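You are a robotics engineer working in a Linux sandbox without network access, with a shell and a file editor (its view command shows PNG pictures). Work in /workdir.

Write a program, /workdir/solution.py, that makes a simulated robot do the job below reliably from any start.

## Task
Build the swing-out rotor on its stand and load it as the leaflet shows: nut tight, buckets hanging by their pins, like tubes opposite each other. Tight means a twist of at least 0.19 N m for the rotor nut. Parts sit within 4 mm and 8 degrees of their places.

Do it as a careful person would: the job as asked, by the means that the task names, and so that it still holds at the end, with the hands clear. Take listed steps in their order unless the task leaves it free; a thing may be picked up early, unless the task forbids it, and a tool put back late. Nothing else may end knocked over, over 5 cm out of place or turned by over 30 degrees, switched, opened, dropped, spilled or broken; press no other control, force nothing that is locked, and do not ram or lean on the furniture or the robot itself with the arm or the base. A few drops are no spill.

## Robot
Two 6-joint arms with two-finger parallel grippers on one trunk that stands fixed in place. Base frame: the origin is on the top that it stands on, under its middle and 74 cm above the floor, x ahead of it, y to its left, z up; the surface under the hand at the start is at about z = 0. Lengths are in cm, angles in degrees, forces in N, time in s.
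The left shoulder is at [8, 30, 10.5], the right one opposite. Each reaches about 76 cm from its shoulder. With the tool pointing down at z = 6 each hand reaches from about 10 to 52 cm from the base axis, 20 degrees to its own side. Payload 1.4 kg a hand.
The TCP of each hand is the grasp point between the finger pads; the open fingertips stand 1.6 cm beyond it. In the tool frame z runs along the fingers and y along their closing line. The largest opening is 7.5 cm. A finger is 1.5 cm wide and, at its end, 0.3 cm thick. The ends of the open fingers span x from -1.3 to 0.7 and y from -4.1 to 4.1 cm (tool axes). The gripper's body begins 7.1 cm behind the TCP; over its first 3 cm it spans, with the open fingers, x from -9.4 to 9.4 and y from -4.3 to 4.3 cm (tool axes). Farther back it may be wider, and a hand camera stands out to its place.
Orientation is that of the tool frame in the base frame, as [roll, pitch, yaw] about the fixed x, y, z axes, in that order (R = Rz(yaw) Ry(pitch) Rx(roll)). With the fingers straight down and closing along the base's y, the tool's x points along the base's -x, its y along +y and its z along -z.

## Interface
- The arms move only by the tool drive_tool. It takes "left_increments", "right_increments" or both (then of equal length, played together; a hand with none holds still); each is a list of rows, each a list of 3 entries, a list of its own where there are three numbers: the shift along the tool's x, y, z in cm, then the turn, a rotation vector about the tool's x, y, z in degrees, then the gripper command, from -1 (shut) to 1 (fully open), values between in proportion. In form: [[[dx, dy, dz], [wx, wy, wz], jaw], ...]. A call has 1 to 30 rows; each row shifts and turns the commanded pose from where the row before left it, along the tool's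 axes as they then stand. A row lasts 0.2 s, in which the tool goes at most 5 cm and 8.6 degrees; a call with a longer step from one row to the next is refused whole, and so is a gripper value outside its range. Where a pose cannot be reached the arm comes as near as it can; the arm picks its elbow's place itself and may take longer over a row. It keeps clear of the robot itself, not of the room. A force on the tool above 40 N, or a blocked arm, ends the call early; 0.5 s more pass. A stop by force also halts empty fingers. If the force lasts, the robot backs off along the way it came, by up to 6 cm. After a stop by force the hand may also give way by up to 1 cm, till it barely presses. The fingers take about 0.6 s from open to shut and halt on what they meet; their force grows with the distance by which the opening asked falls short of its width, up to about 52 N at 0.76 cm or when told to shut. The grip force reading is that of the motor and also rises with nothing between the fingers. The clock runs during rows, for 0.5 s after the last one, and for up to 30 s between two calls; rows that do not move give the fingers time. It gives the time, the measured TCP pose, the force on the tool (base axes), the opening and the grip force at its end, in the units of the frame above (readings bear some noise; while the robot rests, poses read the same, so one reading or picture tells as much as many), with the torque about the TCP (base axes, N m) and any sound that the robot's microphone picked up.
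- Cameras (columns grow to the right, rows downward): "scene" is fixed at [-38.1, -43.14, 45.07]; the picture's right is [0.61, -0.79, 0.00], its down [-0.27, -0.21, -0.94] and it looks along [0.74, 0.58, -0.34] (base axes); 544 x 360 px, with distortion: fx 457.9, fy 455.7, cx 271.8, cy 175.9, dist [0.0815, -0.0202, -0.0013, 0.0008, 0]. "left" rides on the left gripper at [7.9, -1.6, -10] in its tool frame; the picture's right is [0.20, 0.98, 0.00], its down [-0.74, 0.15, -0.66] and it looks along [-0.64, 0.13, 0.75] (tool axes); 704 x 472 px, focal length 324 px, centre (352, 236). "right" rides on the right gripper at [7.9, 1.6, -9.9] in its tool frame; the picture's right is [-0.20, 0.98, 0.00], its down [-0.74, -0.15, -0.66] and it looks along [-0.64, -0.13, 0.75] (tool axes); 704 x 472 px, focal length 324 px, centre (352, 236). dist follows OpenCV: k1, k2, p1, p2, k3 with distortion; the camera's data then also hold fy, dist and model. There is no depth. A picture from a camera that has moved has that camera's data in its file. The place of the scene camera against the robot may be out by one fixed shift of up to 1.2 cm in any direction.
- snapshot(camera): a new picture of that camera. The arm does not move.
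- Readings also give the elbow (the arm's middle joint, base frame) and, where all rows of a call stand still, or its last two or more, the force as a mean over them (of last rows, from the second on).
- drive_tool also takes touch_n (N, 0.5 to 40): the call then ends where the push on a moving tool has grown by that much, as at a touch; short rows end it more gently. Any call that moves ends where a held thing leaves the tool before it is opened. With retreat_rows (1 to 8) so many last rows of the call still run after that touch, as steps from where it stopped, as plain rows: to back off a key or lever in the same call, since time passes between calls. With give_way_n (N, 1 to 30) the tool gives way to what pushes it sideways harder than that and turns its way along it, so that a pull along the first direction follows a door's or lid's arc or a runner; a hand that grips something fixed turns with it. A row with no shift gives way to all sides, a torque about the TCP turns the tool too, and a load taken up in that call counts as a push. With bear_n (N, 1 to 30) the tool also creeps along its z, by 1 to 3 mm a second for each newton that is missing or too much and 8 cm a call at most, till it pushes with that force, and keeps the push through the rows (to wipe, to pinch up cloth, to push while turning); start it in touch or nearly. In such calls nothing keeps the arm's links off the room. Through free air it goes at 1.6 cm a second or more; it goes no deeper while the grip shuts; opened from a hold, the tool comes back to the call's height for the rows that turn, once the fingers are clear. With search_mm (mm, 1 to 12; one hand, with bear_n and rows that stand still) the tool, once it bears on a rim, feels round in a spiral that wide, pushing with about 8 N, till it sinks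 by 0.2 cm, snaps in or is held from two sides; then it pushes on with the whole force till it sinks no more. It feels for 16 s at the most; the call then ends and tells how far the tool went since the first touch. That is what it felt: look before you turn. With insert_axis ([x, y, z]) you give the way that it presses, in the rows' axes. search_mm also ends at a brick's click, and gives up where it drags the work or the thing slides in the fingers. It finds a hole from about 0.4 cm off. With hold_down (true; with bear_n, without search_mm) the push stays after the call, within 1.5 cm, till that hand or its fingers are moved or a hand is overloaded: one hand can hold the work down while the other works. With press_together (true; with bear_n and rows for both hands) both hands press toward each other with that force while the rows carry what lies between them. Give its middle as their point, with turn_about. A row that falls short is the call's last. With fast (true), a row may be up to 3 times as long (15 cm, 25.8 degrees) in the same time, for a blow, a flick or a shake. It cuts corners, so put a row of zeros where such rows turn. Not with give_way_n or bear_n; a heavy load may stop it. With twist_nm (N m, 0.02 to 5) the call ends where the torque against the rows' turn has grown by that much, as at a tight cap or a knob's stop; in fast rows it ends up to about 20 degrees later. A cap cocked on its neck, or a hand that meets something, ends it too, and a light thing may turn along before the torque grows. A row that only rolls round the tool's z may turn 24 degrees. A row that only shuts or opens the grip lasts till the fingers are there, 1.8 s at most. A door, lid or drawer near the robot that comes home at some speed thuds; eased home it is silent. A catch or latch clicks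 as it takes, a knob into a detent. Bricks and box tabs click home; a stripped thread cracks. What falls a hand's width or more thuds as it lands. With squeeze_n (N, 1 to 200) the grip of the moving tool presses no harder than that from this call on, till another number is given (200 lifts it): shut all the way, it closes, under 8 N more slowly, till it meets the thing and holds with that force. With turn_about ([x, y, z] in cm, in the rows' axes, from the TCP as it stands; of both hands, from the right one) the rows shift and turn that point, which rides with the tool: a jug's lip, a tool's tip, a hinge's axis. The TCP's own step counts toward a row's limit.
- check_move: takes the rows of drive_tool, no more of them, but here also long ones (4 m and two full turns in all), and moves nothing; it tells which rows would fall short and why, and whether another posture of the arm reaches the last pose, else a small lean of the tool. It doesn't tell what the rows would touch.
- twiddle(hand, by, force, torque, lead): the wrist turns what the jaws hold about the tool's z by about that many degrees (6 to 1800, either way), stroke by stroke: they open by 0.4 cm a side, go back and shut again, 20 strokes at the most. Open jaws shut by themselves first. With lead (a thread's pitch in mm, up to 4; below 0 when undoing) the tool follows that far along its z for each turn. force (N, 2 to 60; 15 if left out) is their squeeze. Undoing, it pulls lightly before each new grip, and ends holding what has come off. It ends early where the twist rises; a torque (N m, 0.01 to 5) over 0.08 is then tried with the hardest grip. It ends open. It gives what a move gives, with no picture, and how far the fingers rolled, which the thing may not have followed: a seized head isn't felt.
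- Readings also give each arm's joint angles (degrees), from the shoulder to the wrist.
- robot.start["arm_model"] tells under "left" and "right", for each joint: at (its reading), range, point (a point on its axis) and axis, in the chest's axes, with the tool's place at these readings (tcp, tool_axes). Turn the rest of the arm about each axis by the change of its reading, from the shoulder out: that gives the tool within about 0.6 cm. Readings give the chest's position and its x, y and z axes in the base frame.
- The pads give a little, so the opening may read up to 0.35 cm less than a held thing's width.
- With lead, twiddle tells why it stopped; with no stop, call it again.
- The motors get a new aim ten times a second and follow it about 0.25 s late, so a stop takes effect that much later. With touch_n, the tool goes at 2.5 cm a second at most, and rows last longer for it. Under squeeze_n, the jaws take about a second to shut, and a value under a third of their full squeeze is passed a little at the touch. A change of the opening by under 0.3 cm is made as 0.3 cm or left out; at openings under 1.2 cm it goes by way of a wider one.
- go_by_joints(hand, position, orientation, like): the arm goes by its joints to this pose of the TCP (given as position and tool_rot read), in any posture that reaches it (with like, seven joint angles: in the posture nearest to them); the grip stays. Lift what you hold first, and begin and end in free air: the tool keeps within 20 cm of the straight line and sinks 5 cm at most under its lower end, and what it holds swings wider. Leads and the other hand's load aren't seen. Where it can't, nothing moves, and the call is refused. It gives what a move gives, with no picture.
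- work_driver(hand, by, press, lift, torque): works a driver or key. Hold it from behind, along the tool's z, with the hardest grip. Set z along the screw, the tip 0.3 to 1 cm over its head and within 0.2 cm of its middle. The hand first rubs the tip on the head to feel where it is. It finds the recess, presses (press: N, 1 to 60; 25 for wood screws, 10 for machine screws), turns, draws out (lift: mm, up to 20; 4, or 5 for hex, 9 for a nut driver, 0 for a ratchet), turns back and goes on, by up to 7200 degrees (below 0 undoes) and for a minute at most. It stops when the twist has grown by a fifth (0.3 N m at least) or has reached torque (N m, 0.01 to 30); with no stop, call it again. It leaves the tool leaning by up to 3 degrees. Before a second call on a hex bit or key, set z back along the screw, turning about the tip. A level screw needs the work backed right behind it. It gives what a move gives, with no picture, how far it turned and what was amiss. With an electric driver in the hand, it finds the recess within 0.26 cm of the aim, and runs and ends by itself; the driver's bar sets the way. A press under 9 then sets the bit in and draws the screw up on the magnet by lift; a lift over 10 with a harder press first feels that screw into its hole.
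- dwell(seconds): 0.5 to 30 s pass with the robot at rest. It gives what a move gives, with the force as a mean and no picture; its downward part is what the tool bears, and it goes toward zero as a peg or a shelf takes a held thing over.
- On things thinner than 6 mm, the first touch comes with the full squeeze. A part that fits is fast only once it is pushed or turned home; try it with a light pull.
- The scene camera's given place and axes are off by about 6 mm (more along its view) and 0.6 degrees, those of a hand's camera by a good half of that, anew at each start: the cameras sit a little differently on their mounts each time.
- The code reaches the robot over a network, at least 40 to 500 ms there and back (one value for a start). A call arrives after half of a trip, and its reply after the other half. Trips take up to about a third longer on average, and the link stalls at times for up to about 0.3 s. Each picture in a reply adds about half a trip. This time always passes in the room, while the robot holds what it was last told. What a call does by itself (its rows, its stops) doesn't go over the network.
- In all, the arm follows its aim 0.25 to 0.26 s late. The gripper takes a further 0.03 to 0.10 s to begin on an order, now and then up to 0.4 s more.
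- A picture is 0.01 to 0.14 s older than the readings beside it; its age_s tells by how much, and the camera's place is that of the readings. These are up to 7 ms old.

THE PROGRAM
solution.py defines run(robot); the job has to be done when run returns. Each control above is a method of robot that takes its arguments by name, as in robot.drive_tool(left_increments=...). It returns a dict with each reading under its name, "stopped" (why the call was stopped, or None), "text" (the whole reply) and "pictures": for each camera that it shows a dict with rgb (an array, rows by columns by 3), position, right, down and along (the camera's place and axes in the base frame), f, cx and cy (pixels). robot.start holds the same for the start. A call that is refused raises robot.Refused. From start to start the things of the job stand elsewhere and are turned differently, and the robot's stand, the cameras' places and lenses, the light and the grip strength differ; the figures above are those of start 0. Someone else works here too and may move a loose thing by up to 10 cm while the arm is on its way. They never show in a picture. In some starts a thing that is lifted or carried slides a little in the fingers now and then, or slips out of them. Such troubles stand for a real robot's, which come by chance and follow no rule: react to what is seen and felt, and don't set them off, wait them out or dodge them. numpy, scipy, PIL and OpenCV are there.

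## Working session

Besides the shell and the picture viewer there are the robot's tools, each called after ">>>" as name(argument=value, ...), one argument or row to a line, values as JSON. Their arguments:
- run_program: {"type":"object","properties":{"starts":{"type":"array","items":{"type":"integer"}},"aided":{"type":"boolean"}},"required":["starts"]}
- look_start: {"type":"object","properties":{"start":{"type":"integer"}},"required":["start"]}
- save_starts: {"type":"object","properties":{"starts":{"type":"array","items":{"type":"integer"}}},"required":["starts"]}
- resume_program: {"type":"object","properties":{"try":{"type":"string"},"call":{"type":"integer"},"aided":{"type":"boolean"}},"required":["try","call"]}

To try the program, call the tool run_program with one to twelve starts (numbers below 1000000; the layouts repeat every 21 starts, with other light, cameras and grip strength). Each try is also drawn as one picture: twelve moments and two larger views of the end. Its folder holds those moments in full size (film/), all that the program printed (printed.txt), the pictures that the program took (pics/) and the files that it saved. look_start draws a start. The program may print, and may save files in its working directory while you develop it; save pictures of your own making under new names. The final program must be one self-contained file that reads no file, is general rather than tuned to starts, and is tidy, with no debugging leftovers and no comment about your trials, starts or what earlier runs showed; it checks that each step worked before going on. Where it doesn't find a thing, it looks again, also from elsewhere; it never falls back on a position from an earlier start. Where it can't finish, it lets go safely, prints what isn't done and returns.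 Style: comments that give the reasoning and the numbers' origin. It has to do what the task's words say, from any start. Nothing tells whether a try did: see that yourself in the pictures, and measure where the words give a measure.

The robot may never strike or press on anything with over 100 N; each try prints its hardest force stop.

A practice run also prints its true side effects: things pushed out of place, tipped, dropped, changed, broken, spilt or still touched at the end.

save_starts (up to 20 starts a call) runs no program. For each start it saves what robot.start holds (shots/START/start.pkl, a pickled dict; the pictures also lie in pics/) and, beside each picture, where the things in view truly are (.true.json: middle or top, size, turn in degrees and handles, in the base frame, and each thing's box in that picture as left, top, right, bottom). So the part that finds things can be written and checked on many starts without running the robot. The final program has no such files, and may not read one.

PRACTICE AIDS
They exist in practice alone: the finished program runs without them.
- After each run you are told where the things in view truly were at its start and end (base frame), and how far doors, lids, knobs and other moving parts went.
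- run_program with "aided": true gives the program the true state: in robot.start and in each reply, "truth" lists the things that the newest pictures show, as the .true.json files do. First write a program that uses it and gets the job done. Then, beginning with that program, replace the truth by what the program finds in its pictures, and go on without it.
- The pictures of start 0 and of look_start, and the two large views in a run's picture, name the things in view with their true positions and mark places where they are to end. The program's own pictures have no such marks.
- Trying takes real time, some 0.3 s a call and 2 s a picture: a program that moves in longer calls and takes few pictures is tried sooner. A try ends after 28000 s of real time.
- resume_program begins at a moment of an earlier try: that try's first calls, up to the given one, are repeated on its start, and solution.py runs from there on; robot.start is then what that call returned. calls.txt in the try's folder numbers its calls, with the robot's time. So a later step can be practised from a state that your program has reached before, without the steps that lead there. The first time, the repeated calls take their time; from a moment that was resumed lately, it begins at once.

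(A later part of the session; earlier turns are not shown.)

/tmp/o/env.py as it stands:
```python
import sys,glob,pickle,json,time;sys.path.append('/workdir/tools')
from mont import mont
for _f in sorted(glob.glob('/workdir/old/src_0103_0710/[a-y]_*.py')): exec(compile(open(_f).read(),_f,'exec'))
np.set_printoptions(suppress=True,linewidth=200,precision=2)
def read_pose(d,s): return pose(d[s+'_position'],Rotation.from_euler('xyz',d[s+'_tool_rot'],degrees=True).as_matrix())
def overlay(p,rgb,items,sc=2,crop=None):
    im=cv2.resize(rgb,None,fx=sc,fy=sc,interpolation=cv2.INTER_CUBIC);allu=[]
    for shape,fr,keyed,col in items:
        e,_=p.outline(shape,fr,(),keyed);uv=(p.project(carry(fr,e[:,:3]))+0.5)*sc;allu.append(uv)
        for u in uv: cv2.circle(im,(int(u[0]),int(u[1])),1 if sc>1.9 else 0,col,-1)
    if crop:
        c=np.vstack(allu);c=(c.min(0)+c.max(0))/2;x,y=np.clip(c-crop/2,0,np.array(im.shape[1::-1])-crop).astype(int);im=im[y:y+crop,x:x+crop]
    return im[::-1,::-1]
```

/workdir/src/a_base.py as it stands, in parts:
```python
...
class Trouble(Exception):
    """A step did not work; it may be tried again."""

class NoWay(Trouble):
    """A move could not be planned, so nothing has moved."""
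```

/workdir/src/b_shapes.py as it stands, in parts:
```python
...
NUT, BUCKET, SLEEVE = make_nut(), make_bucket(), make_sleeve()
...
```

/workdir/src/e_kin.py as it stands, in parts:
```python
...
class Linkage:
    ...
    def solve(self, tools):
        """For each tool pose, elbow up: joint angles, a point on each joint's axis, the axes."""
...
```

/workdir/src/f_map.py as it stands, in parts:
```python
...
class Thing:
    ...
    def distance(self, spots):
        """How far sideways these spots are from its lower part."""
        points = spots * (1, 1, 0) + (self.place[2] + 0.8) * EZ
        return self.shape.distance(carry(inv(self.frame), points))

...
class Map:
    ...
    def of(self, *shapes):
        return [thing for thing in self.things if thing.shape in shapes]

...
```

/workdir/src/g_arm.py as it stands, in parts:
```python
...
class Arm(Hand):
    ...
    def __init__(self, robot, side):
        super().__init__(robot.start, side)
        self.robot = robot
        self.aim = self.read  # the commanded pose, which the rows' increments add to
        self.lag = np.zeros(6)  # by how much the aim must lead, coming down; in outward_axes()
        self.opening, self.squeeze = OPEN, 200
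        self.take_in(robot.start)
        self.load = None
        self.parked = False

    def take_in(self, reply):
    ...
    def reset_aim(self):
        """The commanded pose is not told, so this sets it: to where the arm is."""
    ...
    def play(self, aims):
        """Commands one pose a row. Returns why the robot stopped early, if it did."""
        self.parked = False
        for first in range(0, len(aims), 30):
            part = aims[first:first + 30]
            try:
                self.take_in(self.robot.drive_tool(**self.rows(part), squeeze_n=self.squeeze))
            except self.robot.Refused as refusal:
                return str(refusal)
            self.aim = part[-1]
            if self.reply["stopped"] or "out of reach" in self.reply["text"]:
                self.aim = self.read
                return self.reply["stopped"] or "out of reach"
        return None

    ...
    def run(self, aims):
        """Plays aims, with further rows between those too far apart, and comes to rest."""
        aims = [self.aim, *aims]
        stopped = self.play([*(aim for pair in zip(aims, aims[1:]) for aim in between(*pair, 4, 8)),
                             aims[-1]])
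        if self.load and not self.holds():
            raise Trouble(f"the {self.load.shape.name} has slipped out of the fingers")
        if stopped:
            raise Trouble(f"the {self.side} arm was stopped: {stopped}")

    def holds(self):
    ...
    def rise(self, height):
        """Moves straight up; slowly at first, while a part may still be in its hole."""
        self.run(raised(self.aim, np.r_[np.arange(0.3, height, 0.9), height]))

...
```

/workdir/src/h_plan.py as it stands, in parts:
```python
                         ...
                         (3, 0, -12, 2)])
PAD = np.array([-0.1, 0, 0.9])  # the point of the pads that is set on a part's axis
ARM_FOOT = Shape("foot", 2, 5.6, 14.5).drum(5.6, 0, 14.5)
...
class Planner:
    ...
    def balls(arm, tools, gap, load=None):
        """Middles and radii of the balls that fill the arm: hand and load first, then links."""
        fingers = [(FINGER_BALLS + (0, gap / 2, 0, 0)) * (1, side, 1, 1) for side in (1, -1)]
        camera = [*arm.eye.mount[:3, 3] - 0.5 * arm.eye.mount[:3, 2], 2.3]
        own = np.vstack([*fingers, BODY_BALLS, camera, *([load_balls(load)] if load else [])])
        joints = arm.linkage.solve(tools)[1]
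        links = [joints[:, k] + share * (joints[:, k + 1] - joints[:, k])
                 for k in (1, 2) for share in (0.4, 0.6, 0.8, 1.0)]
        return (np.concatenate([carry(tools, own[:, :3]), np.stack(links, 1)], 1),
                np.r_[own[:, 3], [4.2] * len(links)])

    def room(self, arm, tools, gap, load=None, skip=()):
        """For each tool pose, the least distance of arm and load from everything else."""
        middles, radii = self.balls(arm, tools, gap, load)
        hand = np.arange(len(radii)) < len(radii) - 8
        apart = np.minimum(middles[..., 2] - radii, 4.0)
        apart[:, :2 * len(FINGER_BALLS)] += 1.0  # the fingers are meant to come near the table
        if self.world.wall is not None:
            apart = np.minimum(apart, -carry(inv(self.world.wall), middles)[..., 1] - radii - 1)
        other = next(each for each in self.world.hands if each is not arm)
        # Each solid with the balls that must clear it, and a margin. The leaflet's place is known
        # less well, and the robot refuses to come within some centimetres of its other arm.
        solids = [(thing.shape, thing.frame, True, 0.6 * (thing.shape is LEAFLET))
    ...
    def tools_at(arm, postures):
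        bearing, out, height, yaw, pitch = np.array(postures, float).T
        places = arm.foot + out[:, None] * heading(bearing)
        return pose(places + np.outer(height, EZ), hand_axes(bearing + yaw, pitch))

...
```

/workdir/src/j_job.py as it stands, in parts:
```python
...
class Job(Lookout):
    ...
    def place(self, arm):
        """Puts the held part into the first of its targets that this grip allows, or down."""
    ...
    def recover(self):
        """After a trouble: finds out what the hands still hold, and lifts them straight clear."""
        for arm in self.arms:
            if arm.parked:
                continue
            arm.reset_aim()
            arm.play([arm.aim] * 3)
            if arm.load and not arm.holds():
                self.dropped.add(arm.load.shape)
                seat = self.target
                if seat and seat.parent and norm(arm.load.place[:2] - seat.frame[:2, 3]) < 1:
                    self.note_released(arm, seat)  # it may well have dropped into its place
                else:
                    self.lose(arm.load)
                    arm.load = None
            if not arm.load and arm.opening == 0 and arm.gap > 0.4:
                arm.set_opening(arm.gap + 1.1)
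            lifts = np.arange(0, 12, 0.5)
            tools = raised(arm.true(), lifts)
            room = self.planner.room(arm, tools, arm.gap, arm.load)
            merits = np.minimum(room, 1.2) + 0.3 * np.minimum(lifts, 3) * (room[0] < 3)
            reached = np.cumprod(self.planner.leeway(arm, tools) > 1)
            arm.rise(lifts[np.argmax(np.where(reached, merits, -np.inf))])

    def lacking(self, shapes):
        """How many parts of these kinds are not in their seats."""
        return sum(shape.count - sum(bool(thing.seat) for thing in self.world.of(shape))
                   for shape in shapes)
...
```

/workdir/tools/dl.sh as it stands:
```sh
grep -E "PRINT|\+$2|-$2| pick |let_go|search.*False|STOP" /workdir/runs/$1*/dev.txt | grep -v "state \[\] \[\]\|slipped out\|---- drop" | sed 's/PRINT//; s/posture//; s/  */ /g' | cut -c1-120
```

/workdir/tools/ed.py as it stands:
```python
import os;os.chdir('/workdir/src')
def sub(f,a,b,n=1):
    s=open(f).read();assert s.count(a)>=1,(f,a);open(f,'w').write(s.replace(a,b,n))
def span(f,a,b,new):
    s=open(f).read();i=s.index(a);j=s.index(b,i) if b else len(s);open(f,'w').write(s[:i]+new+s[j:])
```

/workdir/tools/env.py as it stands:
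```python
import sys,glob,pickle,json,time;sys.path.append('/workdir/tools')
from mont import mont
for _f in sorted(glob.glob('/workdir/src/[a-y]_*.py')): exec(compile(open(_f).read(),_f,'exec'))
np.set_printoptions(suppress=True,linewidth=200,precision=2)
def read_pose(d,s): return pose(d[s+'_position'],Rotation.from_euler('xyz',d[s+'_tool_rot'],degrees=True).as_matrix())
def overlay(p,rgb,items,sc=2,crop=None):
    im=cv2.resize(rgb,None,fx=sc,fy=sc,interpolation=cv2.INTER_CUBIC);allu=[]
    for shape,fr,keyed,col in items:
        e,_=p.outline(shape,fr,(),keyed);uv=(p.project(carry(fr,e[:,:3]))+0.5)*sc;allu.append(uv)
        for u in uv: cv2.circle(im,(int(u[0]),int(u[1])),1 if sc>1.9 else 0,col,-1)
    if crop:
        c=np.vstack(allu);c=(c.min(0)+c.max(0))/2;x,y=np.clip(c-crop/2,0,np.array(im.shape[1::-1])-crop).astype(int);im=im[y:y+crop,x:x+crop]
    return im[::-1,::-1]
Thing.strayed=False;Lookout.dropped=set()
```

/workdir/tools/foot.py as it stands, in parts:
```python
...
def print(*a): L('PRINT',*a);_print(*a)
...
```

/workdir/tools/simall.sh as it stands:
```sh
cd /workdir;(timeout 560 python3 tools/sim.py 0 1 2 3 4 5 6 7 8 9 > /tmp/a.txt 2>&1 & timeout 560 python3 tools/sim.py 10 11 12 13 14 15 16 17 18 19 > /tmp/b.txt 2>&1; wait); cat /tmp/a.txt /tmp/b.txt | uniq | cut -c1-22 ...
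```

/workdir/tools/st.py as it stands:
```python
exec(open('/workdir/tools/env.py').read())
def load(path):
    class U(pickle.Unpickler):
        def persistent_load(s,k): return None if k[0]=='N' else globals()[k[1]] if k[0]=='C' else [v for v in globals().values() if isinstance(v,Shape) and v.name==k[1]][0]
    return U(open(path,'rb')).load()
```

```bash
cd /workdir; bash tools/dl.sh 054 nut | head -100
```

```text
 190 state [('nut[ 15.8 -19.8 -0. ]', 'tilt 0')] []
 201 pick R nut[ 15.6 -19.9 9.4] (5,6) -> True gap 3.06 [ 48. 14. 11. -77. 24.]
 202 rig: lets go of nut at [ 34.5 -18.2 14.1]
 206 state [] [([15.8, -19.7, 0.9], 0)]
 208 look#3 r +nut[ 40. -17.4 -0. ]
 223 pick R nut[ 39.9 -17.5 8.7] (2,7) -> True gap 3.09 [20. 36. 11. -6. 29.] 2.5s
 224 rig: lets go of nut at [ 32.3 -19. 7.8]
 228 state [] [([40.0, -17.2, 0.9], 0)]
 230 look#9 r +nut[ 28.6 -21.7 1.8]
 248 pick L nut[ 28.8 -21.5 10.8] (27,9) -> True gap 3.04 [-66. 56. 11. -50. 42.] 2.4s
 252 the left hand is held back
 255 state [('nut[34.8 31.3 5. ]', 'tilt 97')] [([34.0, 29.8, 2.6], 98)]
 264 look#18 l ? +nut[ 5.1 61.9 1.6]
 264 let_go L seat(table [ 5.1 61.8 1.8]) -> 
 264 state [('nut[ 5.1 61.9 1.6]', 'tilt 90')] [([6.1, 61.8, 1.5], 90)]
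 277 pick L nut[ 4.9 61.9 10. ] (0,1) -> True gap 3.06 [ 89. 32. 11. -79. -36.]
 285 look#25 l ? +nut[37.8 23.8 -0. ]
 285 let_go L seat(table [37.9 23.8 0.3]) -> 4.2s
 285 state [('nut[37.8 23.8 -0. ]', 'tilt 0')] [([37.6, 23.6, 0.9], 0)]
 295 pick L nut[37.3 23.8 8.8] (31,3) -> True gap 3.11 [-11. 32. 11. -3. 4.]
 296 rig: lets go of nut at [26.5 25.7 11.9]
 300 state [] [([37.6, 23.6, 0.9], 0)]
 302 look#29 l +nut[40.8 15.3 -0. ]
 304 pick L nut[41.7 15.3 1.4] (2,0) -> False gap 4.65 [-23. 38. 8. 38. -11.]
 304 state [('nut[41.7 15.3 1.4]', 'tilt 179')] [([41.6, 15.3, 0.9], 180)]
 314 pick L nut[41.3 15.4 9.5] (25,9) -> True gap 3.11 [-22. 38. 10. -85. 42.]
 327 look#38 l ? *buc q0.83 s0.96 x3 +nut[19.6 58.5 0. ]
 327 let_go L seat(table [21.2 58.3 1.8]) -> 
 327 state [('nut[19.6 58.5 0. ]', 'tilt 0')] [([19.7, 58.4, 0.9], 0)]
 339 pick L nut[19.2 58.4 8.9] (19,3) -> True gap 3.07 [65. 31. 11. -9. 5.]
 340 rig: lets go of nut at [16.2 57.2 6.6]
 344 state [] [([19.7, 58.4, 0.9], 0)]
 346 look#43 l +nut[24.8 58.1 1.8]
 356 pick L nut[24.4 57.4 10.5] (1,9) -> True gap 3.11 [ 56. 32. 11. -17. 40.]
 364 look#49 l ? +nut[14.7 59.9 1.6]
 364 let_go L seat(table [15.1 60.2 1.8]) -> 
 364 state [('nut[14.7 59.9 1.6]', 'tilt 90')] [([15.8, 59.6, 1.5], 90)]
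 377 pick L nut[14.4 59.8 10.3] (0,1) -> True gap 3.06 [ 71. 31. 11. -80. -37.]
 385 look#56 l ? +nut[37.8 23.3 -0. ]
 385 let_go L seat(table [37.9 23.8 0.3]) -> 5.2s
 385 state [('nut[37.8 23.3 -0. ]', 'tilt 0')] [([37.2, 23.5, 0.9], 0)]
 395 pick L nut[37.1 23.5 8.8] (33,3) -> True gap 3.06 [-12. 32. 11. 9. 4.]
 396 rig: lets go of nut at [42. 48.9 6. ]
 400 state [] [([37.2, 23.5, 0.9], 0)]
 402 look#60 l +nut[46.3 49.1 -0. ]
 417 pick L nut[46.2 48.8 9.8] (31,3) -> True gap 3.06 [25. 44. 12. 4. 6.] 2.6s
 418 rig: lets go of nut at [29.9 27. 9.1]
 422 state [] [([46.1, 48.9, 0.9], 0)]
 430 look#69 l +nut[13.5 28. 1.6]
 432 look#70 l F nut q0.10 s1.00 x1 -nut[13.5 28. 1.6]
 432 no nut can be reached
 435 STOP out of reach [-0.04, 0.01, -0.03] [0.5, -0.6, -0.5] gap 7.47 ["left hand out of reach, approached as far as th
 435 the left arm was stopped: out of reach
 437 STOP out of reach [0.01, -0.02, 0.0] [0.7, -0.9, -1.9] gap 7.47 ["left hand out of reach, approached as far as the 
 437 the left arm was stopped: out of reach
 439 STOP out of reach [0.01, -0.02, -0.01] [0.6, -1.0, -1.4] gap 7.47 ["left hand out of reach, approached as far as th
 439 the left arm was stopped: out of reach
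 441 STOP out of reach [-0.02, -0.02, -0.02] [-0.5, -0.7, -2.1] gap 7.47 ["left hand out of reach, approached as far as 
 441 the left arm was stopped: out of reach
 443 STOP out of reach [0.01, -0.02, 0.05] [-0.4, -0.9, -1.9] gap 7.47 ["left hand out of reach, approached as far as th
 443 the left arm was stopped: out of reach
 445 STOP out of reach [0.03, -0.03, 0.02] [-1.1, -0.7, -0.6] gap 7.47 ["left hand out of reach, approached as far as th
 445 the left arm was stopped: out of reach
 447 STOP out of reach [0.0, -0.02, -0.01] [0.7, -0.5, -1.8] gap 7.47 ["left hand out of reach, approached as far as the
 447 the left arm was stopped: out of reach
 449 STOP out of reach [0.0, 0.0, -0.01] [-0.2, -0.6, -1.9] gap 7.47 ["left hand out of reach, approached as far as the 
 449 the left arm was stopped: out of reach
 451 STOP out of reach [0.02, -0.07, 0.0] [-0.8, -0.9, -1.3] gap 7.47 ["left hand out of reach, approached as far as the
 451 the left arm was stopped: out of reach
 453 STOP out of reach [-0.01, -0.01, 0.0] [-0.3, 0.4, -1.9] gap 7.47 ["left hand out of reach, approached as far as the
 453 the left arm was stopped: out of reach
 455 STOP out of reach [0.0, -0.02, 0.02] [0.4, 0.2, -1.6] gap 7.47 ["left hand out of reach, approached as far as the a
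 455 the left arm was stopped: out of reach
 457 STOP out of reach [-0.01, -0.02, 0.03] [0.2, -0.2, -0.9] gap 7.47 ["left hand out of reach, approached as far as th
 457 the left arm was stopped: out of reach
 459 STOP out of reach [-0.02, -0.01, 0.0] [-0.2, -1.0, -1.7] gap 7.47 ["left hand out of reach, approached as far as th
 459 the left arm was stopped: out of reach
 461 STOP out of reach [0.03, -0.04, 0.01] [0.9, 0.3, -2.0] gap 7.47 ["left hand out of reach, approached as far as the 
 461 the left arm was stopped: out of reach
 463 STOP out of reach [-0.01, -0.02, -0.01] [0.7, -0.1, -1.8] gap 7.47 ["left hand out of reach, approached as far as t
 463 the left arm was stopped: out of reach
 465 STOP out of reach [0.03, -0.02, 0.03] [0.3, -0.7, -0.5] gap 7.47 ["left hand out of reach, approached as far as the
 465 the left arm was stopped: out of reach
 467 STOP out of reach [0.03, -0.02, -0.02] [0.2, -0.5, -1.0] gap 7.47 ["left hand out of reach, approached as far as th
 467 the left arm was stopped: out of reach
 469 STOP out of reach [0.03, -0.04, 0.0] [0.2, -1.4, -2.1] gap 7.47 ["left hand out of reach, approached as far as the 
 469 the left arm was stopped: out of reach
 471 STOP out of reach [-0.01, -0.05, 0.01] [-0.3, -0.3, -2.4] gap 7.47 ["left hand out of reach, approached as far as t
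 471 the left arm was stopped: out of reach
 473 STOP out of reach [0.01, 0.0, 0.04] [0.1, -0.4, -1.6] gap 7.47 ["left hand out of reach, approached as far as the a
 473 the left arm was stopped: out of reach
 475 STOP out of reach [-0.03, -0.02, -0.01] [0.3, -0.2, -1.1] gap 7.47 ["left hand out of reach, approached as far as t
 475 the left arm was stopped: out of reach
 477 STOP out of reach [-0.02, -0.04, 0.01] [-0.3, -0.3, -1.2] gap 7.47 ["left hand out of reach, approached as far as t
 477 the left arm was stopped: out of reach
 479 STOP out of reach [-0.01, -0.02, 0.0] [1.2, -1.0, -1.5] gap 7.47 ["left hand out of reach, approached as far as the
 479 the left arm was stopped: out of reach
 481 STOP out of reach [-0.03, -0.07, 0.07] [-0.8, -1.7, -2.2] gap 7.47 ["left hand out of reach, approached as far as t
 481 the left arm was stopped: out of reach
 483 STOP out of reach [0.02, -0.07, 0.0] [-0.3, -0.8, -1.4] gap 7.47 ["left hand out of reach, approached as far as the
```

```bash
cd /workdir && grep -n "^ *\(24[89]\|25[0-5]\) " runs/054_start214/dev.txt | cut -c1-420; echo; grep -n "^ *\(42[2-9]\|43[0-9]\) " runs/054_start214/dev.txt | cut -c1-520; sed -n 1,60p tools/foot.py; ls runs/054_start214 | grep -v "^before\|^look\|^p0\|^state"
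```

```text
57: 248  pick L nut[ 28.8 -21.5  10.8] (27,9) -> True gap 3.04 posture [-66.  56.  11. -50.  42.] 2.4s
58: 248  plan nut[34.  24.9  1.8] seat(stand [33.1  8.2 12. ]) -> (-28.48,L,(0,10),seat(stand [33.1  8.2 12. ])) 
59: 248  plan nut[23.2 56.3  1.8] seat(stand [33.1  8.2 12. ]) -> (-28.31,L,(0,9),seat(stand [33.1  8.2 12. ])) 
60: 248  plan nut[33.8 30.9  1.8] seat(stand [33.1  8.2 12. ]) -> (-3.00,L,(0,3),seat(stand [33.1  8.2 12. ])) 
61: 251     look#15 l T nut q0.84 s0.77 x0
62: 251    sight ->  rel [ 0.08 -0.09  1.03] tilt 97.4 twist 0.0 F [-0.8, -0.5, 0.9]
63: 251   bring -> seat(table [33.8 30.9  1.8]) posture [  2.  28.   4.  97. -40.]
64: 252   TEXT ['the left forearm leant on something, up to 7 N']
65: 252   arrive z2.5 [-11.5  -6.2   0.7] rot 3.5
66: 252  insert L seat(table [33.8 30.9  1.8]) !! the left hand is held back
67: 252  PRINT the left hand is held back
68: 253   reset_aim [-1.5 -0.7 -0.6 -2.1  3.6  0.1] then [-0.1  0.  -0.1 -0.1  0.3  0. ] None gap 3.04
69: 255  recover ->  
70: 255  PRINT state [('nut[34.8 31.3  5. ]', 'tilt 97')] [([34.0, 29.8, 2.6], 98)]
71: 255  === state saved
72: 255  search (stand) -> True 
73: 255  plan nut[34.  24.9  1.8] seat(stand [33.1  8.2 12. ]) -> (-28.46,L,(0,10),seat(stand [33.1  8.2 12. ])) 
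74: 255  plan nut[27.2 56.4  1.8] seat(stand [33.1  8.2 12. ]) -> (-28.08,L,(0,7),seat(stand [33.1  8.2 12. ])) 
75: 255  plan nut[ 5.1 61.8  1.8] seat(stand [33.1  8.2 12. ]) -> (-1.20,L,(0,1),seat(stand [33.1  8.2 12. ])) 

269: 422  recover ->  
270: 422  PRINT state [] [([46.1, 48.9, 0.9], 0)]
271: 422  === state saved
272: 422  search (stand) -> True 
273: 424   look#66 l  
274: 426   look#67 l  
275: 428   look#68 l  
276: 430   look#69 l   +nut[13.5 28.   1.6]
277: 430  search (nut) -> True  2.8s
278: 430  plan nut[13.5 28.   1.6] seat(stand [33.   8.2 12. ]) 0.30 -> (-inf,L,(0,0),seat(stand [33.   8.2 12. ])) 
279: 430  plan nut[13.5 28.   1.6] seat(stand [33.   8.2 12. ]) -0.15 -> (-inf,L,(0,0),seat(stand [33.   8.2 12. ])) 
280: 432   look#70 l F nut q0.10 s1.00 x1 -nut[13.5 28.   1.6]
281: 432  inspect nut[13.5 28.   1.6] 1 -> () 
282: 432  PRINT no nut can be reached
283: 433   reset_aim [-0.1 -0.  -0.1 -0.2  0.2 -0.2] then [ 0.  0. -0.  0.  0.  0.] None gap 7.47
284: 435   TEXT ["left hand out of reach, approached as far as the arm can: row 2 (row 2: the arm would meet the robot's body; short by 0.9 cm and 0.0 degrees)"]
285: 435   STOP out of reach [-0.04, 0.01, -0.03] [0.5, -0.6, -0.5] gap 7.47 ["left hand out of reach, approached as far as the arm can: row 2 (row 2: the arm would meet the robot's body; short by 0.9 cm and 0.0 degrees)"]
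286: 435  recover !! the left arm was stopped: out of reach
287: 435  PRINT the left arm was stopped: out of reach
288: 435   reset_aim [ 0. -0.  0.  0. -0. -0.] then [ 0. -0.  0.  0. -0. -0.] REFUSED gap 7.47
289: 437   TEXT ["left hand out of reach, approached as far as the arm can: row 1 (row 1: the arm would meet the robot's body; short by 0.4 cm and 0.0 degrees)"]
290: 437   STOP out of reach [0.01, -0.02, 0.0] [0.7, -0.9, -1.9] gap 7.47 ["left hand out of reach, approached as far as the arm can: row 1 (row 1: the arm would meet the robot's body; short by 0.4 cm and 0.0 degrees)"]
291: 437  recover !! the left arm was stopped: out of reach
292: 437  PRINT the left arm was stopped: out of reach
293: 437   reset_aim [ 0. -0.  0.  0. -0. -0.] then [ 0. -0.  0.  0. -0. -0.] REFUSED gap 7.47
294: 439   TEXT ["left hand out of reach, approached as far as the arm can: row 2 (row 2: the arm would meet the robot's body; short by 0.9 cm and 0.0 degrees)"]
295: 439   STOP out of reach [0.01, -0.02, -0.01] [0.6, -1.0, -1.4] gap 7.47 ["left hand out of reach, approached as far as the arm can: row 2 (row 2: the arm would meet the robot's body; short by 0.9 cm and 0.0 degrees)"]
296: 439  recover !! the left arm was stopped: out of reach
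297: 439  PRINT the left arm was stopped: out of reach
298: 439   reset_aim [ 0. -0.  0. -0. -0. -0.] then [ 0. -0.  0. -0. -0. -0.] REFUSED gap 7.47
import glob,pickle,time,traceback,functools
DEV=dict(stop=None)
NAME={'rotor stand':'stand','swing bucket':'bucket','tube sleeve':'sleeve','thick washer':'washer','rotor nut':'nut'}
np.set_printoptions(suppress=True,linewidth=200,precision=2)
_f=open('dev.txt','a');N=dict(calls=0,pics=0,depth=0,t=0)
import builtins
def L(*a): builtins.print('%4d'%N['calls'],' '*N['depth'],*a,file=_f,flush=True)
def _d(x):
    if isinstance(x,Arm): return x.side[0].upper()
    if isinstance(x,Thing): return '%s%s'%(x.shape.name,x.place.round(1))
    if isinstance(x,Seat): return 'seat(%s %s)'%(x.parent.shape.name if x.parent else 'table',x.frame[:3,3].round(1))
    if isinstance(x,Shape): return x.name
    if isinstance(x,np.ndarray): return str(x[:3,3].round(1)) if x.shape==(4,4) else str(x.round(2)) if x.size<8 else '..'
    if isinstance(x,(list,tuple)): return '('+','.join(map(_d,x))+')' if len(x)<7 else '..'
    return '%.2f'%x if isinstance(x,float) else str(x)
def trace(cls,name,post=None):
    f=getattr(cls,name,None)
    if f is None: return
    def g(self,*a,**k):
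        N['depth']+=1;t=time.process_time()
        try: r=f(self,*a,**k)
        except Trouble as e: N['depth']-=1;L(name,*map(_d,a),'!!',e);raise
        N['depth']-=1;L(name,*(map(_d,a) if name not in('sight','lower','insert','bring') else ()),'->',_d(r) if r is not None else '',post(self,*a) if post else '',*(['%.1fs'%(time.process_time()-t)] if time.process_time()-t>2 else []));return r
    setattr(cls,name,g)
def _post(self,arm,*a): return 'posture %s'%Planner.posture(arm,arm.true()).round(0)
for n in 'plan inspect insert let_go survey tighten stroke_for recover search check review'.split(): trace(Job,n)
trace(Job,'pick',lambda s,arm,*a:'gap %.2f %s'%(arm.gap,_post(s,arm)));trace(Job,'bring',_post)
def _rel(s,arm,seat,*a):
    m=step_between(seat.frame,arm.load.frame,arm.load.place);return 'rel %s tilt %.1f twist %.1f F %s'%(m[:3].round(2),tilt_of(arm.load.frame),wrap(m[5],arm.load.shape.period or 1e-3),arm.reply[arm.side+'_contact_force'])
for n in 'sight lower'.split(): trace(Job,n,_rel)
_arr,_run=Arm.arrive,Arm.run;TR=[]
def arun(self,*a,**k): _run(self,*a,**k);TR.append(self.true())
def arrive(self,goal,pivot,*a,**k):
    TR.clear()
    try: _arr(self,goal,pivot,*a,**k)
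    finally: L('arrive z%.1f'%pivot[2],*[(10*step_between(t,goal,pivot)[:3]).round(1) for t in TR],'rot %.1f'%norm(step_between(TR[-1],goal,pivot)[3:]) if TR else '')
Arm.arrive,Arm.run=arrive,arun
_wig=Job.wiggle
def wig(self,arm,*a): L('before wiggle h %.2f aim-read %.2f'%(self.height_over(arm,self.target),arm.aim[2,3]-arm.read[2,3]),arm.reply[arm.side+'_contact_force']);return _wig(arm,*a)
Job.wiggle=wig
NOTES=[];FITS=[];_try,_mea,_upd=Map.try_fit,Map.measure,Map.update
def tryf(self,*a): f=_try(self,*a);FITS.append([f,False]);return f
def upd(self,rows,info,pull):
    for f in FITS: f[1]=f[1] or (f[0] is not None and f[0].info is info)
    _upd(self,rows,info,pull)
def mea(self,p,ts,*a):
    FITS.clear();r=_mea(self,p,ts,*a)
    NOTES.extend((ts,f,k>0) for k,(f,used) in enumerate(FITS) if f is not None and (k==0 or used));del NOTES[:-200];return r
Map.try_fit,Map.measure,Map.update=tryf,mea,upd
class P(pickle.Pickler):
    def persistent_id(s,o): return ('S',o.name) if isinstance(o,Shape) else ('C',o.__name__) if isinstance(o,type) and globals().get(o.__name__) is o else ('N',0) if isinstance(o,Proxy) else None
_look=Lookout.look;_snap=Lookout.snapshot
def snap(self,arm):
    global PIC;PIC=_snap(self,arm);return PIC
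Lookout.snapshot=snap
def look(self,arm,*wanted):
    P(open('before%03d.pkl'%N['pics'],'wb')).dump((self.world,arm,wanted,self.last_seen))
    NOTES.clear();before=set(self.world.things);r=_look(self,arm,*wanted)
    out=['%s%s q%.2f s%.2f x%.0f'%('*'*lo,ts[0].shape.name[:3] if len(ts)==1 else 'G%d'%len(ts),f.quality,f.share,f.surprise) for ts,f,lo in NOTES if lo or (len(ts)==1 and ts[0] in wanted[:2]) or f.share>0.5 and(f.quality<0.5)]
    ch=['%s%s'%('+' if t not in before else '-',_d(t)) for t in before^set(self.world.things)]
calls.txt
dev.txt
film
film.png
pics
printed.txt
solution.py
```

```bash
cd /workdir && cat src/i_look.py
```

```text
# ---------------------------------------------------------------------------- looking

# Postures for looking round, as Planner.posture() gives them for the left arm. On the near ring
# the fingertips stay over the tallest parts (12.5 cm) and well short of the leaflet.
NEAR_RING, FAR_RING = (17, 16.5, 0, 4), (27, 21, 0, 14)
NEAR_BEARINGS = {"left": (-15, -50, -85, 20, 60, 105), "right": (0, -45, -90, -20, 45)}
FAR_BEARINGS = {"left": (75, 42, 12, -18, -50), "right": (10, -22, -55)}
BACKLASH = spread(0.2, 0.4)  # the play in the joints shifts a hand by some millimetres, unread
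ASKEW = spread(0.35, 4)  # a part that may not have gone right into its seat


def slacks_of(thing):
    """How a thing can have moved since it was seen, in its own axes; the likelier way first."""
    if isinstance(thing.parent, Hand):  # it can slide and turn in the plane of the pads
        to_own = in_axes(thing.local).T @ lever(thing.local[:3, 3] - PAD)
        return [to_own @ spread((0.35, 0.04, 0.35), (0.7, 6, 1.5)) @ to_own.T]
    if thing.seat:
        return [play_of(thing.shape) if thing.checked else ASKEW]
    if thing.shape is STAND:
        return [spread((0.5, 0.5, 0.1), (0.2, 0.2, 0)), spread(0, (0, 0, 6))]
    propped = [resting(thing.shape, thing.frame, 0.3, PROPPED)] * thing.strayed
    return [resting(thing.shape, thing.frame, 0.5, 0.12), *propped]


class Lookout:
    """Keeps the map up to date, and moves the arms through it."""

    def __init__(self, robot):
        self.robot = robot
        self.arms = [Arm(robot, side) for side in ("left", "right")]
        self.world = None
        self.planner = Planner()
        self.last_seen = {}  # for each kind of part, where one was lost
        self.dropped = set()  # the kinds of which one has fallen

    def snapshot(self, arm):
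        return Picture(self.robot.snapshot(camera=arm.side)["pictures"][arm.side], arm)

    def survey(self):
        """Looks round with both hands, learns their errors and maps the table."""
        pictures = []
        for arm in self.arms:  # nothing is known yet, so straight up and in, then along the ring
            arm.reset_aim()
            here = self.planner.posture(arm, arm.read)
            way = [here, (here[0], here[1], 16, here[3], 8), (here[0], 24, 19, 0, 12)]
            stops = [(bearing, *NEAR_RING) for bearing in NEAR_BEARINGS[arm.side]]
            for k, posture in enumerate([*stops, PARKED]):
                way.append(mirrored(arm, posture))
                legs = [self.planner.leg(*np.array(pair)) for pair in zip(way, way[1:])]
                arm.follow(self.planner.tools_at(arm, np.vstack(legs)), OPEN if k < 3 else 0.0)
                way = way[-1:]
                pictures.append(self.snapshot(arm))
                if k < 3:
                    arm.eye.calibrate(pictures[-1])
                pictures[-1].shelve()
            arm.parked = True
        self.map_from(pictures)
        for arm in self.arms:
            for bearing in FAR_BEARINGS[arm.side]:
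                goal = self.planner.tools_at(arm, [mirrored(arm, (bearing, *FAR_RING))])
                if self.planner.room(arm, goal, 0.0)[0] > 3:
                    self.move(arm, goal[0])
                    pictures.append(self.snapshot(arm))
                    pictures[-1].shelve()
        self.map_from(pictures)

    def go_through(self, pictures, shapes):
        """Measures the known things in these pictures, and adds new ones of these kinds."""
        world = self.world
        for thing in world.things:
            thing.merit = 0.0
        for picture in pictures:
            world.begin(picture)
            for thing in world.in_view(picture, 75):
                seen = world.measure(picture, [thing], picture.hand.rest, [BACKLASH])
                thing.merit += 0 if seen is None else 1 if seen else -0.7
                if seen and not shapes:
                    world.turn(picture, thing)
            for shape in shapes:
                world.discover(picture, shape)
            picture.shelve()
        for shape in PARTS:
            for rank, thing in enumerate(sorted(world.of(shape), key=lambda thing: -thing.merit)):
                if thing.merit <= 0 or rank >= shape.count + bool(shapes):
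                    world.things.remove(thing)

    def learn_errors(self, pictures):
        """Begins a map with the parts that can't be mistaken. Tells how well the pictures agree."""
        self.world = self.planner.world = Map(self.arms)
        self.go_through(pictures, (SLEEVE, BUCKET, STAND))
        return sum(thing.merit - 1 for thing in self.world.things)

    def map_from(self, pictures):
        """Makes the map afresh from these pictures."""
        postures = [arm.read for arm in self.arms]
        for arm in self.arms:
            own = [picture for picture in pictures if picture.hand is arm]
            for picture in own:
                picture.mask_hand()
            tints = sorted((picture.greenest() for picture in own), key=sum)
            arm.eye.table_tint = np.median(tints[:len(tints) * 2 // 3], 0)
        # A wrong fit among the first would mislead all later ones, so several orders are tried.
        orders = [pictures, pictures[::-1], pictures[1::2] + pictures[::2]]
        self.learn_errors(max(orders, key=self.learn_errors))
        world = self.world
        world.things.clear()
        world.find_leaflet(pictures)
        self.go_through(pictures, PARTS)
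        self.go_through(pictures, ())
        self.place_rack()
        world.table = world.from_above(pictures, TABLE)
        world.find_wall()
        for arm, read in zip(self.arms, postures):
            arm.read = read

    def place_rack(self):
        """The rack is not looked for: its tubes stand in a row along its middle."""
        tubes = [tube for tube in self.world.of(*TUBES) if not tube.parent and not lies(tube.frame)]
        if len(tubes) == 4:
            places = np.array([tube.place * (1, 1, 0) for tube in tubes])
            row = np.linalg.svd(places - places.mean(0))[2][0]
            frame = upright(places.mean(0), bearing_of(row))
            rack = self.world.of(RACK) or [self.world.add(RACK, frame, spread(0, 0))]
            rack[0].local = frame

    def lose(self, thing):
        self.last_seen[thing.shape] = thing.place
        self.world.things = [other for other in self.world.things if other is not thing]

    def missing(self):
        return [shape for shape in PARTS
                if sum(thing.merit >= 0 for thing in self.world.of(shape)) < shape.count]

    def seek(self, picture, shape):
        """Looks all over a picture for missing parts of one kind."""
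        world, stands = self.world, self.world.of(STAND)
        if shape is STAND and stands:
            world.find_again(picture, stands[0])
            return
        found = world.discover(picture, shape, True)
        if shape in self.dropped:
            for thing in found or world.discover(picture, shape, True, stands[0]):
                thing.strayed = True

    def look(self, arm, *wanted):
        """Takes a picture and measures all in it. Tells for each wanted thing if it was seen."""
        world, picture = self.world, self.snapshot(arm)
        world.begin(picture)
        things = [thing for thing in world.in_view(picture, 45) if thing.shape is not LEAFLET]
        # All that stands is first laid on the picture together, and then the stand with its load:
        # many edges at once don't catch on their neighbours, as those of one part may.
        at_rest = [thing for thing in things if not isinstance(thing.parent, Hand)]
        if len(at_rest) > 1:
            world.measure(picture, at_rest, arm.rest, [BACKLASH])
        seated = [thing for thing in things if thing.checked]
        seen = {}
        if seated:
            stand = seated[0].bearers[-1]
            seen[stand] = world.measure(picture, [stand, *seated], stand.slot, slacks_of(stand))
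        for thing in things:
            sought = thing in wanted and not thing.checked
            if thing in seen:
                world.measure(picture, [thing])
            else:
                seen[thing] = world.measure(picture, [thing], thing.slot, slacks_of(thing), sought)
            if seen[thing]:
                thing.merit = 1.0
                world.turn(picture, thing)
            elif seen[thing] is False and thing.shape is STAND:  # it is kept for what it bears
                thing.merit, self.last_seen[STAND] = -1.0, thing.place
            elif seen[thing] is False and not thing.parent:
                # It may only be hidden by an arm, unless the bare table shows in its place.
                bare = picture.share_of(TABLE, thing.frame[None], thing.shape.inside)[0] > 0.4
                thing.merit = min(thing.merit, 1) - 0.6 * bare - 1.1 * sought
                if thing.merit < 0:
                    self.lose(thing)
        for shape in self.missing():
            self.seek(picture, shape)
        for nut in world.of(NUT):
            world.flip(picture, nut)
        self.place_rack()
        return [seen.get(thing) for thing in wanted]

    def move(self, arm, goal, opening=None):
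        """Takes an arm to a pose by a free way, once the other one is out of the way."""
        for other in self.arms:
            if other is not arm:
                self.park(other)
        self.travel(arm, goal, opening)

    def travel(self, arm, goal, opening=None):
        gap = arm.gap if opening is None else max(arm.gap, opening)
        arm.follow(self.planner.route(arm, goal, gap), opening)

    def park(self, arm):
        if not arm.parked:
            self.travel(arm, self.planner.parking(arm))
            arm.parked = True

    def viewpoints(self):
        """Arms and tool poses to look from, over all that stands."""
        found = []
        for arm in self.arms:
            tools = self.planner.tools_at(arm, [
                mirrored(arm, (bearing, out, height, yaw, pitch))
                for bearing in range(-105, 121, 15) for yaw in (-75, -35, 0, 35, 75)
                for out, height, pitch in ((16, 16.5, 5), (26, 17, 6), (27, 22, 18), (37, 19, 22),
                                           (47, 19, 36))])
            tools = tools[self.planner.leeway(arm, tools) > 2]
            found += [(arm, tool) for tool in tools[self.planner.room(arm, tools, 0.0) > 1.5]]
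        return found

    def search(self, shapes):
        """Looks for missing parts, each time from where most of the likely places are in view.

        Tells if all parts of these kinds are then in the map.
        """
        if not set(shapes) & set(self.missing()):
            return True
        spots = TABLE_GRID[(TABLE_GRID % 2 == 0).all(1) & (self.world.table.ravel() > -0.9)]
        chance = 0.02 + sum(np.exp(-(norm(spots - self.last_seen[shape] * (1, 1, 0)) / 14) ** 2)
                            for shape in shapes if shape in self.last_seen)
        chance = chance * np.where(norm(spots - (25, 15, 0)) < 52, 1, 0.1)
        views, clear = self.viewpoints(), []
        # The camera sees 47 by 36 degrees to each side, less what its own hand hides.
        for arm, tool in views:
            camera = tool @ arm.eye.mount
            x, y, z = carry(inv(camera), spots).T
            clear.append((abs(x) < 0.95 * z) & (y > -0.62 * z) & (y < 0.6 * z)
                         & ((y < -0.1 * z) | (abs(x) > 0.4 * z)) & (z < 42))
            for thing, height in itertools.product(self.world.of(ROTOR, RACK), (3, 7, 10)):
                if height <= thing.place[2] + thing.shape.height:  # they hide what is behind them
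                    passing = spots + (camera[:3, 3] - spots) * height / camera[2, 3]
                    clear[-1] &= norm((passing - thing.place)[:, :2]) > 8
        clear = np.array(clear, np.float32)
        for _ in range(18):
            best = (clear @ chance).argmax()
            chance, clear[best] = chance * (1 - 0.75 * clear[best]), 0
            try:
                self.move(*views[best], 0.0)
            except NoWay:
                continue
            self.look(views[best][0])
            if not set(shapes) & set(self.missing()):
                return True
        return False
```

```bash
cd /workdir && cat > /tmp/t.py <<'E'
exec(open('/workdir/tools/st.py').read())
for n in (228,255,264,285,300,327,400,422):
    job=load('runs/054_start214/state%04d.pkl'%n)
    print(n,[t.place[:2] for t in job.world.of(BUCKET)])
job=load('runs/054_start214/state0255.pkl');arm=job.arms[0]
tool=job.planner.tools_at(arm,[(2,28,3.3,97,-41)])
m,r=job.planner.balls(arm,tool,3.0)
print(arm.linkage.wrist_in_tool,arm.linkage.solve(tool)[1][0]);print(m[0,-8:])
for t in job.world.things:
    d=t.distance(m[0])-r
    if d.min()<6: print(t.shape.name,t.place,d.min(),d.argmin(),len(r))
E
python3 /tmp/t.py; python3 tools/show.py 054 15 16 17 18;ls runs/054_start214/film
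```

```text
228 [array([37.21, 50.15]), array([25.09, 46.21]), array([41.78, 31.82]), array([54.81, 36.64])]
255 [array([37.23, 50.14]), array([25.11, 46.2 ]), array([41.78, 31.81]), array([54.82, 36.62])]
264 [array([37.23, 50.14]), array([25.11, 46.2 ]), array([41.78, 31.81]), array([54.82, 36.62])]
285 [array([36.82, 50.09]), array([25.01, 46.18]), array([41.71, 31.82]), array([54.71, 36.65])]
300 [array([36.79, 50.05]), array([25.02, 46.17]), array([41.71, 31.8 ]), array([54.72, 36.63])]
327 [array([36.75, 50.02]), array([25.05, 46.07]), array([41.68, 31.78]), array([54.68, 36.6 ])]
400 [array([36.85, 50.04]), array([24.9, 46.1]), array([41.52, 31.95]), array([54.92, 36.6 ])]
422 [array([37.04, 50.04]), array([24.96, 46.11]), array([41.49, 31.96]), array([54.91, 36.56])]
[ -4.41  -0.01 -16.63] [[ 6.02 30.01 10.51]
 [ 7.75 31.02 10.51]
 [16.19 35.95 35.03]
 [33.7  46.17 20.02]
 [31.78 45.05 12.96]
 [31.78 45.05 12.96]]
[[11.13 32.99 20.32]
 [12.81 33.98 25.22]
 [14.5  34.96 30.13]
 [16.19 35.95 35.03]
 [23.2  40.04 29.03]
 [26.7  42.08 26.02]
 [30.2  44.12 23.02]
 [33.7  46.17 20.02]]
bucket [37.23 50.14 -0.01] -0.6508194547507204 52 53
bucket [25.11 46.2  -0.  ] -1.5392284493047357 50 53
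bucket [41.78 31.81 -0.  ] 2.1895187931077684 44 53
nut [34.78 31.32  5.03] -1.6832661697429339 44 53
00_466s.png
01_522s.png
02_550s.png
03_615s.png
04_648s.png
05_725s.png
06_768s.png
07_855s.png
08_904s.png
09_1004s.png
10_1057s.png
11_1134s.png
```

```bash
cd /workdir && cat > /tmp/e.py <<'E'
exec(open('/workdir/tools/ed.py').read())
sub('h_plan.py','''        joints = arm.linkage.solve(tools)[1]
''','''        _, joints, axes = arm.linkage.solve(tools)
''')
sub('h_plan.py','''for share in (0.4, 0.6, 0.8, 1.0)]
''','''for share in (0.4, 0.6, 0.8, 1.0)]
        links.append(joints[:, 4] + 3.4 * axes[:, 4])  # the wrist's motor
''')
sub('h_plan.py','hand = np.arange(len(radii)) < len(radii) - 8','hand = radii < LINK_RADIUS')
sub('h_plan.py','[4.2] * len(links)','[LINK_RADIUS] * len(links)')
sub('h_plan.py','PAD = np.array','LINK_RADIUS = 4.2\nPAD = np.array')
sub('a_base.py','''class NoWay(Trouble):''','''class OutOfReach(Trouble):
    """The robot has cut a move short, to keep within its joints' range or clear of itself."""


class NoWay(Trouble):''')
sub('g_arm.py','''        """Commands one pose a row. Returns why the robot stopped early, if it did."""''','''        """Commands one pose a row. Returns the trouble that stopped the robot early, if any."""''')
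sub('g_arm.py','''                return str(refusal)
''','''                return Trouble(f"the {self.side} arm has refused a move: {refusal}")
''')
sub('g_arm.py','''            self.aim = part[-1]
            if self.reply["stopped"] or "out of reach" in self.reply["text"]:
                self.aim = self.read
                return self.reply["stopped"] or "out of reach"
''','''            self.aim = self.read
            if self.reply["stopped"]:
                return Trouble(f"the {self.side} arm was stopped: {self.reply['stopped']}")
            if "out of reach" in self.reply["text"]:
                return OutOfReach(f"a pose is out of the {self.side} arm's reach")
            self.aim = part[-1]
''')
sub('g_arm.py','''        stopped = self.play(''','''        trouble = self.play(''')
sub('g_arm.py','''        if stopped:
            raise Trouble(f"the {self.side} arm was stopped: {stopped}")
''','''        if trouble:
            raise trouble
''')
sub('j_job.py','''            arm.rise(lifts[np.argmax(np.where(reached, merits, -np.inf))])
''','''            try:
                arm.rise(lifts[np.argmax(np.where(reached, merits, -np.inf))])
            except OutOfReach:  # then it is as high as it gets
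                arm.reset_aim()
''')
E
python3 /tmp/e.py; grep -n "play" tools/*.py | cut -c1-200; bash tools/simall.sh
```

```text
tools/alllay.py:1:__name__='x';exec(open('/workdir/tools/replay.py').read())
tools/foot.py:65:_play=Arm.play
tools/foot.py:66:def play(self,*a,**k):
tools/foot.py:67:    r=_play(self,*a,**k)
tools/foot.py:70:Arm.play=play
tools/fullrep.py:1:# open-loop replay of all looks of a run with the present code: fullrep.py [src=DIR] RUN...
tools/fullrep.py:21:def replay(name):
tools/fullrep.py:49:    if a[0]=='0': replay(a)
tools/rig.py:14:_play2=Arm.play
tools/rig.py:15:def play(self,aims):
tools/rig.py:23:                    r=_play2(self,aims[:k-10]);aims=aims[k-10:];k=10
tools/rig.py:30:    return _play2(self,aims)
tools/rig.py:31:Arm.play=play
tools/sim.py:8:def play(self,aims,openings=None,**o):
tools/sim.py:11:Arm.play=play;Arm.reset_aim=lambda s:None;Arm.reaches=lambda *a:True
tools/sim.py:12:Arm.arrive=lambda self,goal,*a,**k:self.play([goal])
tools/smoke.py:1:# runs solution.py against a fake robot that replays a saved survey, until the pictures run out
tools/sv.py:1:exec(open('/workdir/tools/replay.py').read().split("if __name__")[0])
tools/t_plan.py:1:__name__='x';exec(open('/workdir/tools/replay.py').read())
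tools/tubeseq.py:1:# replays every tube's looks from pick to release with a given tube model
0 [35. 19.] [] cL6 rL6 wL-12* wL6 nL6 Tl12/140 bL18 bL12 bL12 bL12 sL18 sL18 sL18 sR0* sL18 yL42 rR48 rL54 yL48 5s
1 [28.  6.] [] cL6 rL6 wR18 nL18 Tl12/130 bL18 bL12 bL12 bL12 sL18 sR18 sL24 sR24(b44) yR30(b37) rR30 rR42(b43) yR30(b39) 4s
2 [33. 16.] [] cL6 rL6 wL12 nL6 Tl6/110 bL18 bL12 bL12 bL12 sL18 sL18 sL18 sR42 yL30 rL30 rL42 yL30 4s
3 [31. 18.] [] cL36 rL6 wL6 FAIL unreached 2s
4 [33.  8.] [] cR24 rL12 wL6 nR24 Tl12/120 bL18 bL18 bL12 bL30 sL24 sL18 sL36 sR24(b40) yL42 rR30(b43) rR48 yR30(b35) 4s
5 [33. 14.] [] cL6 rL6 wR36 nL30 Tl12/130 bL12 bL12 bL12 bL24 sL18 sL18 sL24 sL42 yR42 rR54(b41) yR54(b42) rR42 4s
6 [33. 18.] [] cL6 rL6 wL6 nL6 Tl6/120 bL12 bL12 bL12 bL24 sL18 sL18 sR36(b43) sR36* sL18 yL30 rL48 rR42(b41) yL42 5s
7 [33. 14.] [] cL6 rL6 wL24 nL12 Tl12/130 bL18 bL12 bL12 bL12 sL18 sL18 sL18 sL18 yL36 rR36(b40) rL54 yL42 4s
8 [39. 22.] [] cL12 rL12 wL42 FAIL unreached 2s
9 [40. 18.] [] cL12 rL12 wL12 nL12 Tl12/110 bL18 bL18 bL18 bL12 sL24 sL24 sR0* sL18 sR42(b38) yL30(b44) rL30 rL36 yL30 5s
10 [30.  2.] [] cR12 rL12 wL12 nR12 Tl12/110 bL24 bL18 bL18 bL18 sR24 sR18 sR30(b41) sR24 yR30 rR24 rR42 yR30 4s
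11 [38. 15.] [] cL6 rL12 wL6 nL12 Tl12/110 bL36 bL36 bL60* bL18 bL60* bL12 sL24 sL36 sL18 sL24 yL36 rL36 rL36 yL36 4s
12 [27. 16.] [] cR30 rL6 wL0 nL6 Tl6/130 bL12 bL12 bL12 bL12 sL18 sL18 sL18 sR42 yL36 rR36 rL60 yL42 4s
13 [37. 11.] [] cL12 rL12 wL30 nL12 Tl12/100 bL18 bL18 bL12 bL24 sL24 sL24 sR0* sL18 sR36 yL30 rR42 rL54 yR42 5s
14 [28. 28.] [] cL12 rL6 wL0 nL12 Tl6/110 bL12 bL12 bL18 bL36 sL18 sL18 sL18 sR12* sL24 yL24 rL30 rL42 yL30 4s
15 [40. 15.] [] cL12 rL12 wL12 nL12 Tl12/90 bL24 bL18 bL18 bL18 sL24(b40) sL24 sL18 sL18 yL36 rL48 rR48 yL42 4s
16 [37. 15.] [] cL6 rL12 wL6 nL6 Tl12/120 bL18 bL18 bL18 bL30 sL24 sL24 sL36 sR42 yL30 rL48 rL54 yL42 4s
17 [34. 14.] [] cL6 rL6 wL18 nL6 Tl12/130 bL12 bL12 bL12 bL12 sL18 sL24 sL30 sR36 yL30 rL30 yL24 rL36 4s
18 [30. 21.] [] cL6 rL6 wL0 nL12 Tl6/130 bL12 bL12 bL18 bL24 sL18 sL18 sL18 sL18 yL30 rL48 rL54 yL36 4s
19 [30. 16.] [] cL6 rL6 wL6 nL6 Tl6/130 bL12 bL12 bL18 bL12 sL18 sL18 sR30(b43) sR12* sL18 yL24 rL36 rR36(b40) yL30 5s
```

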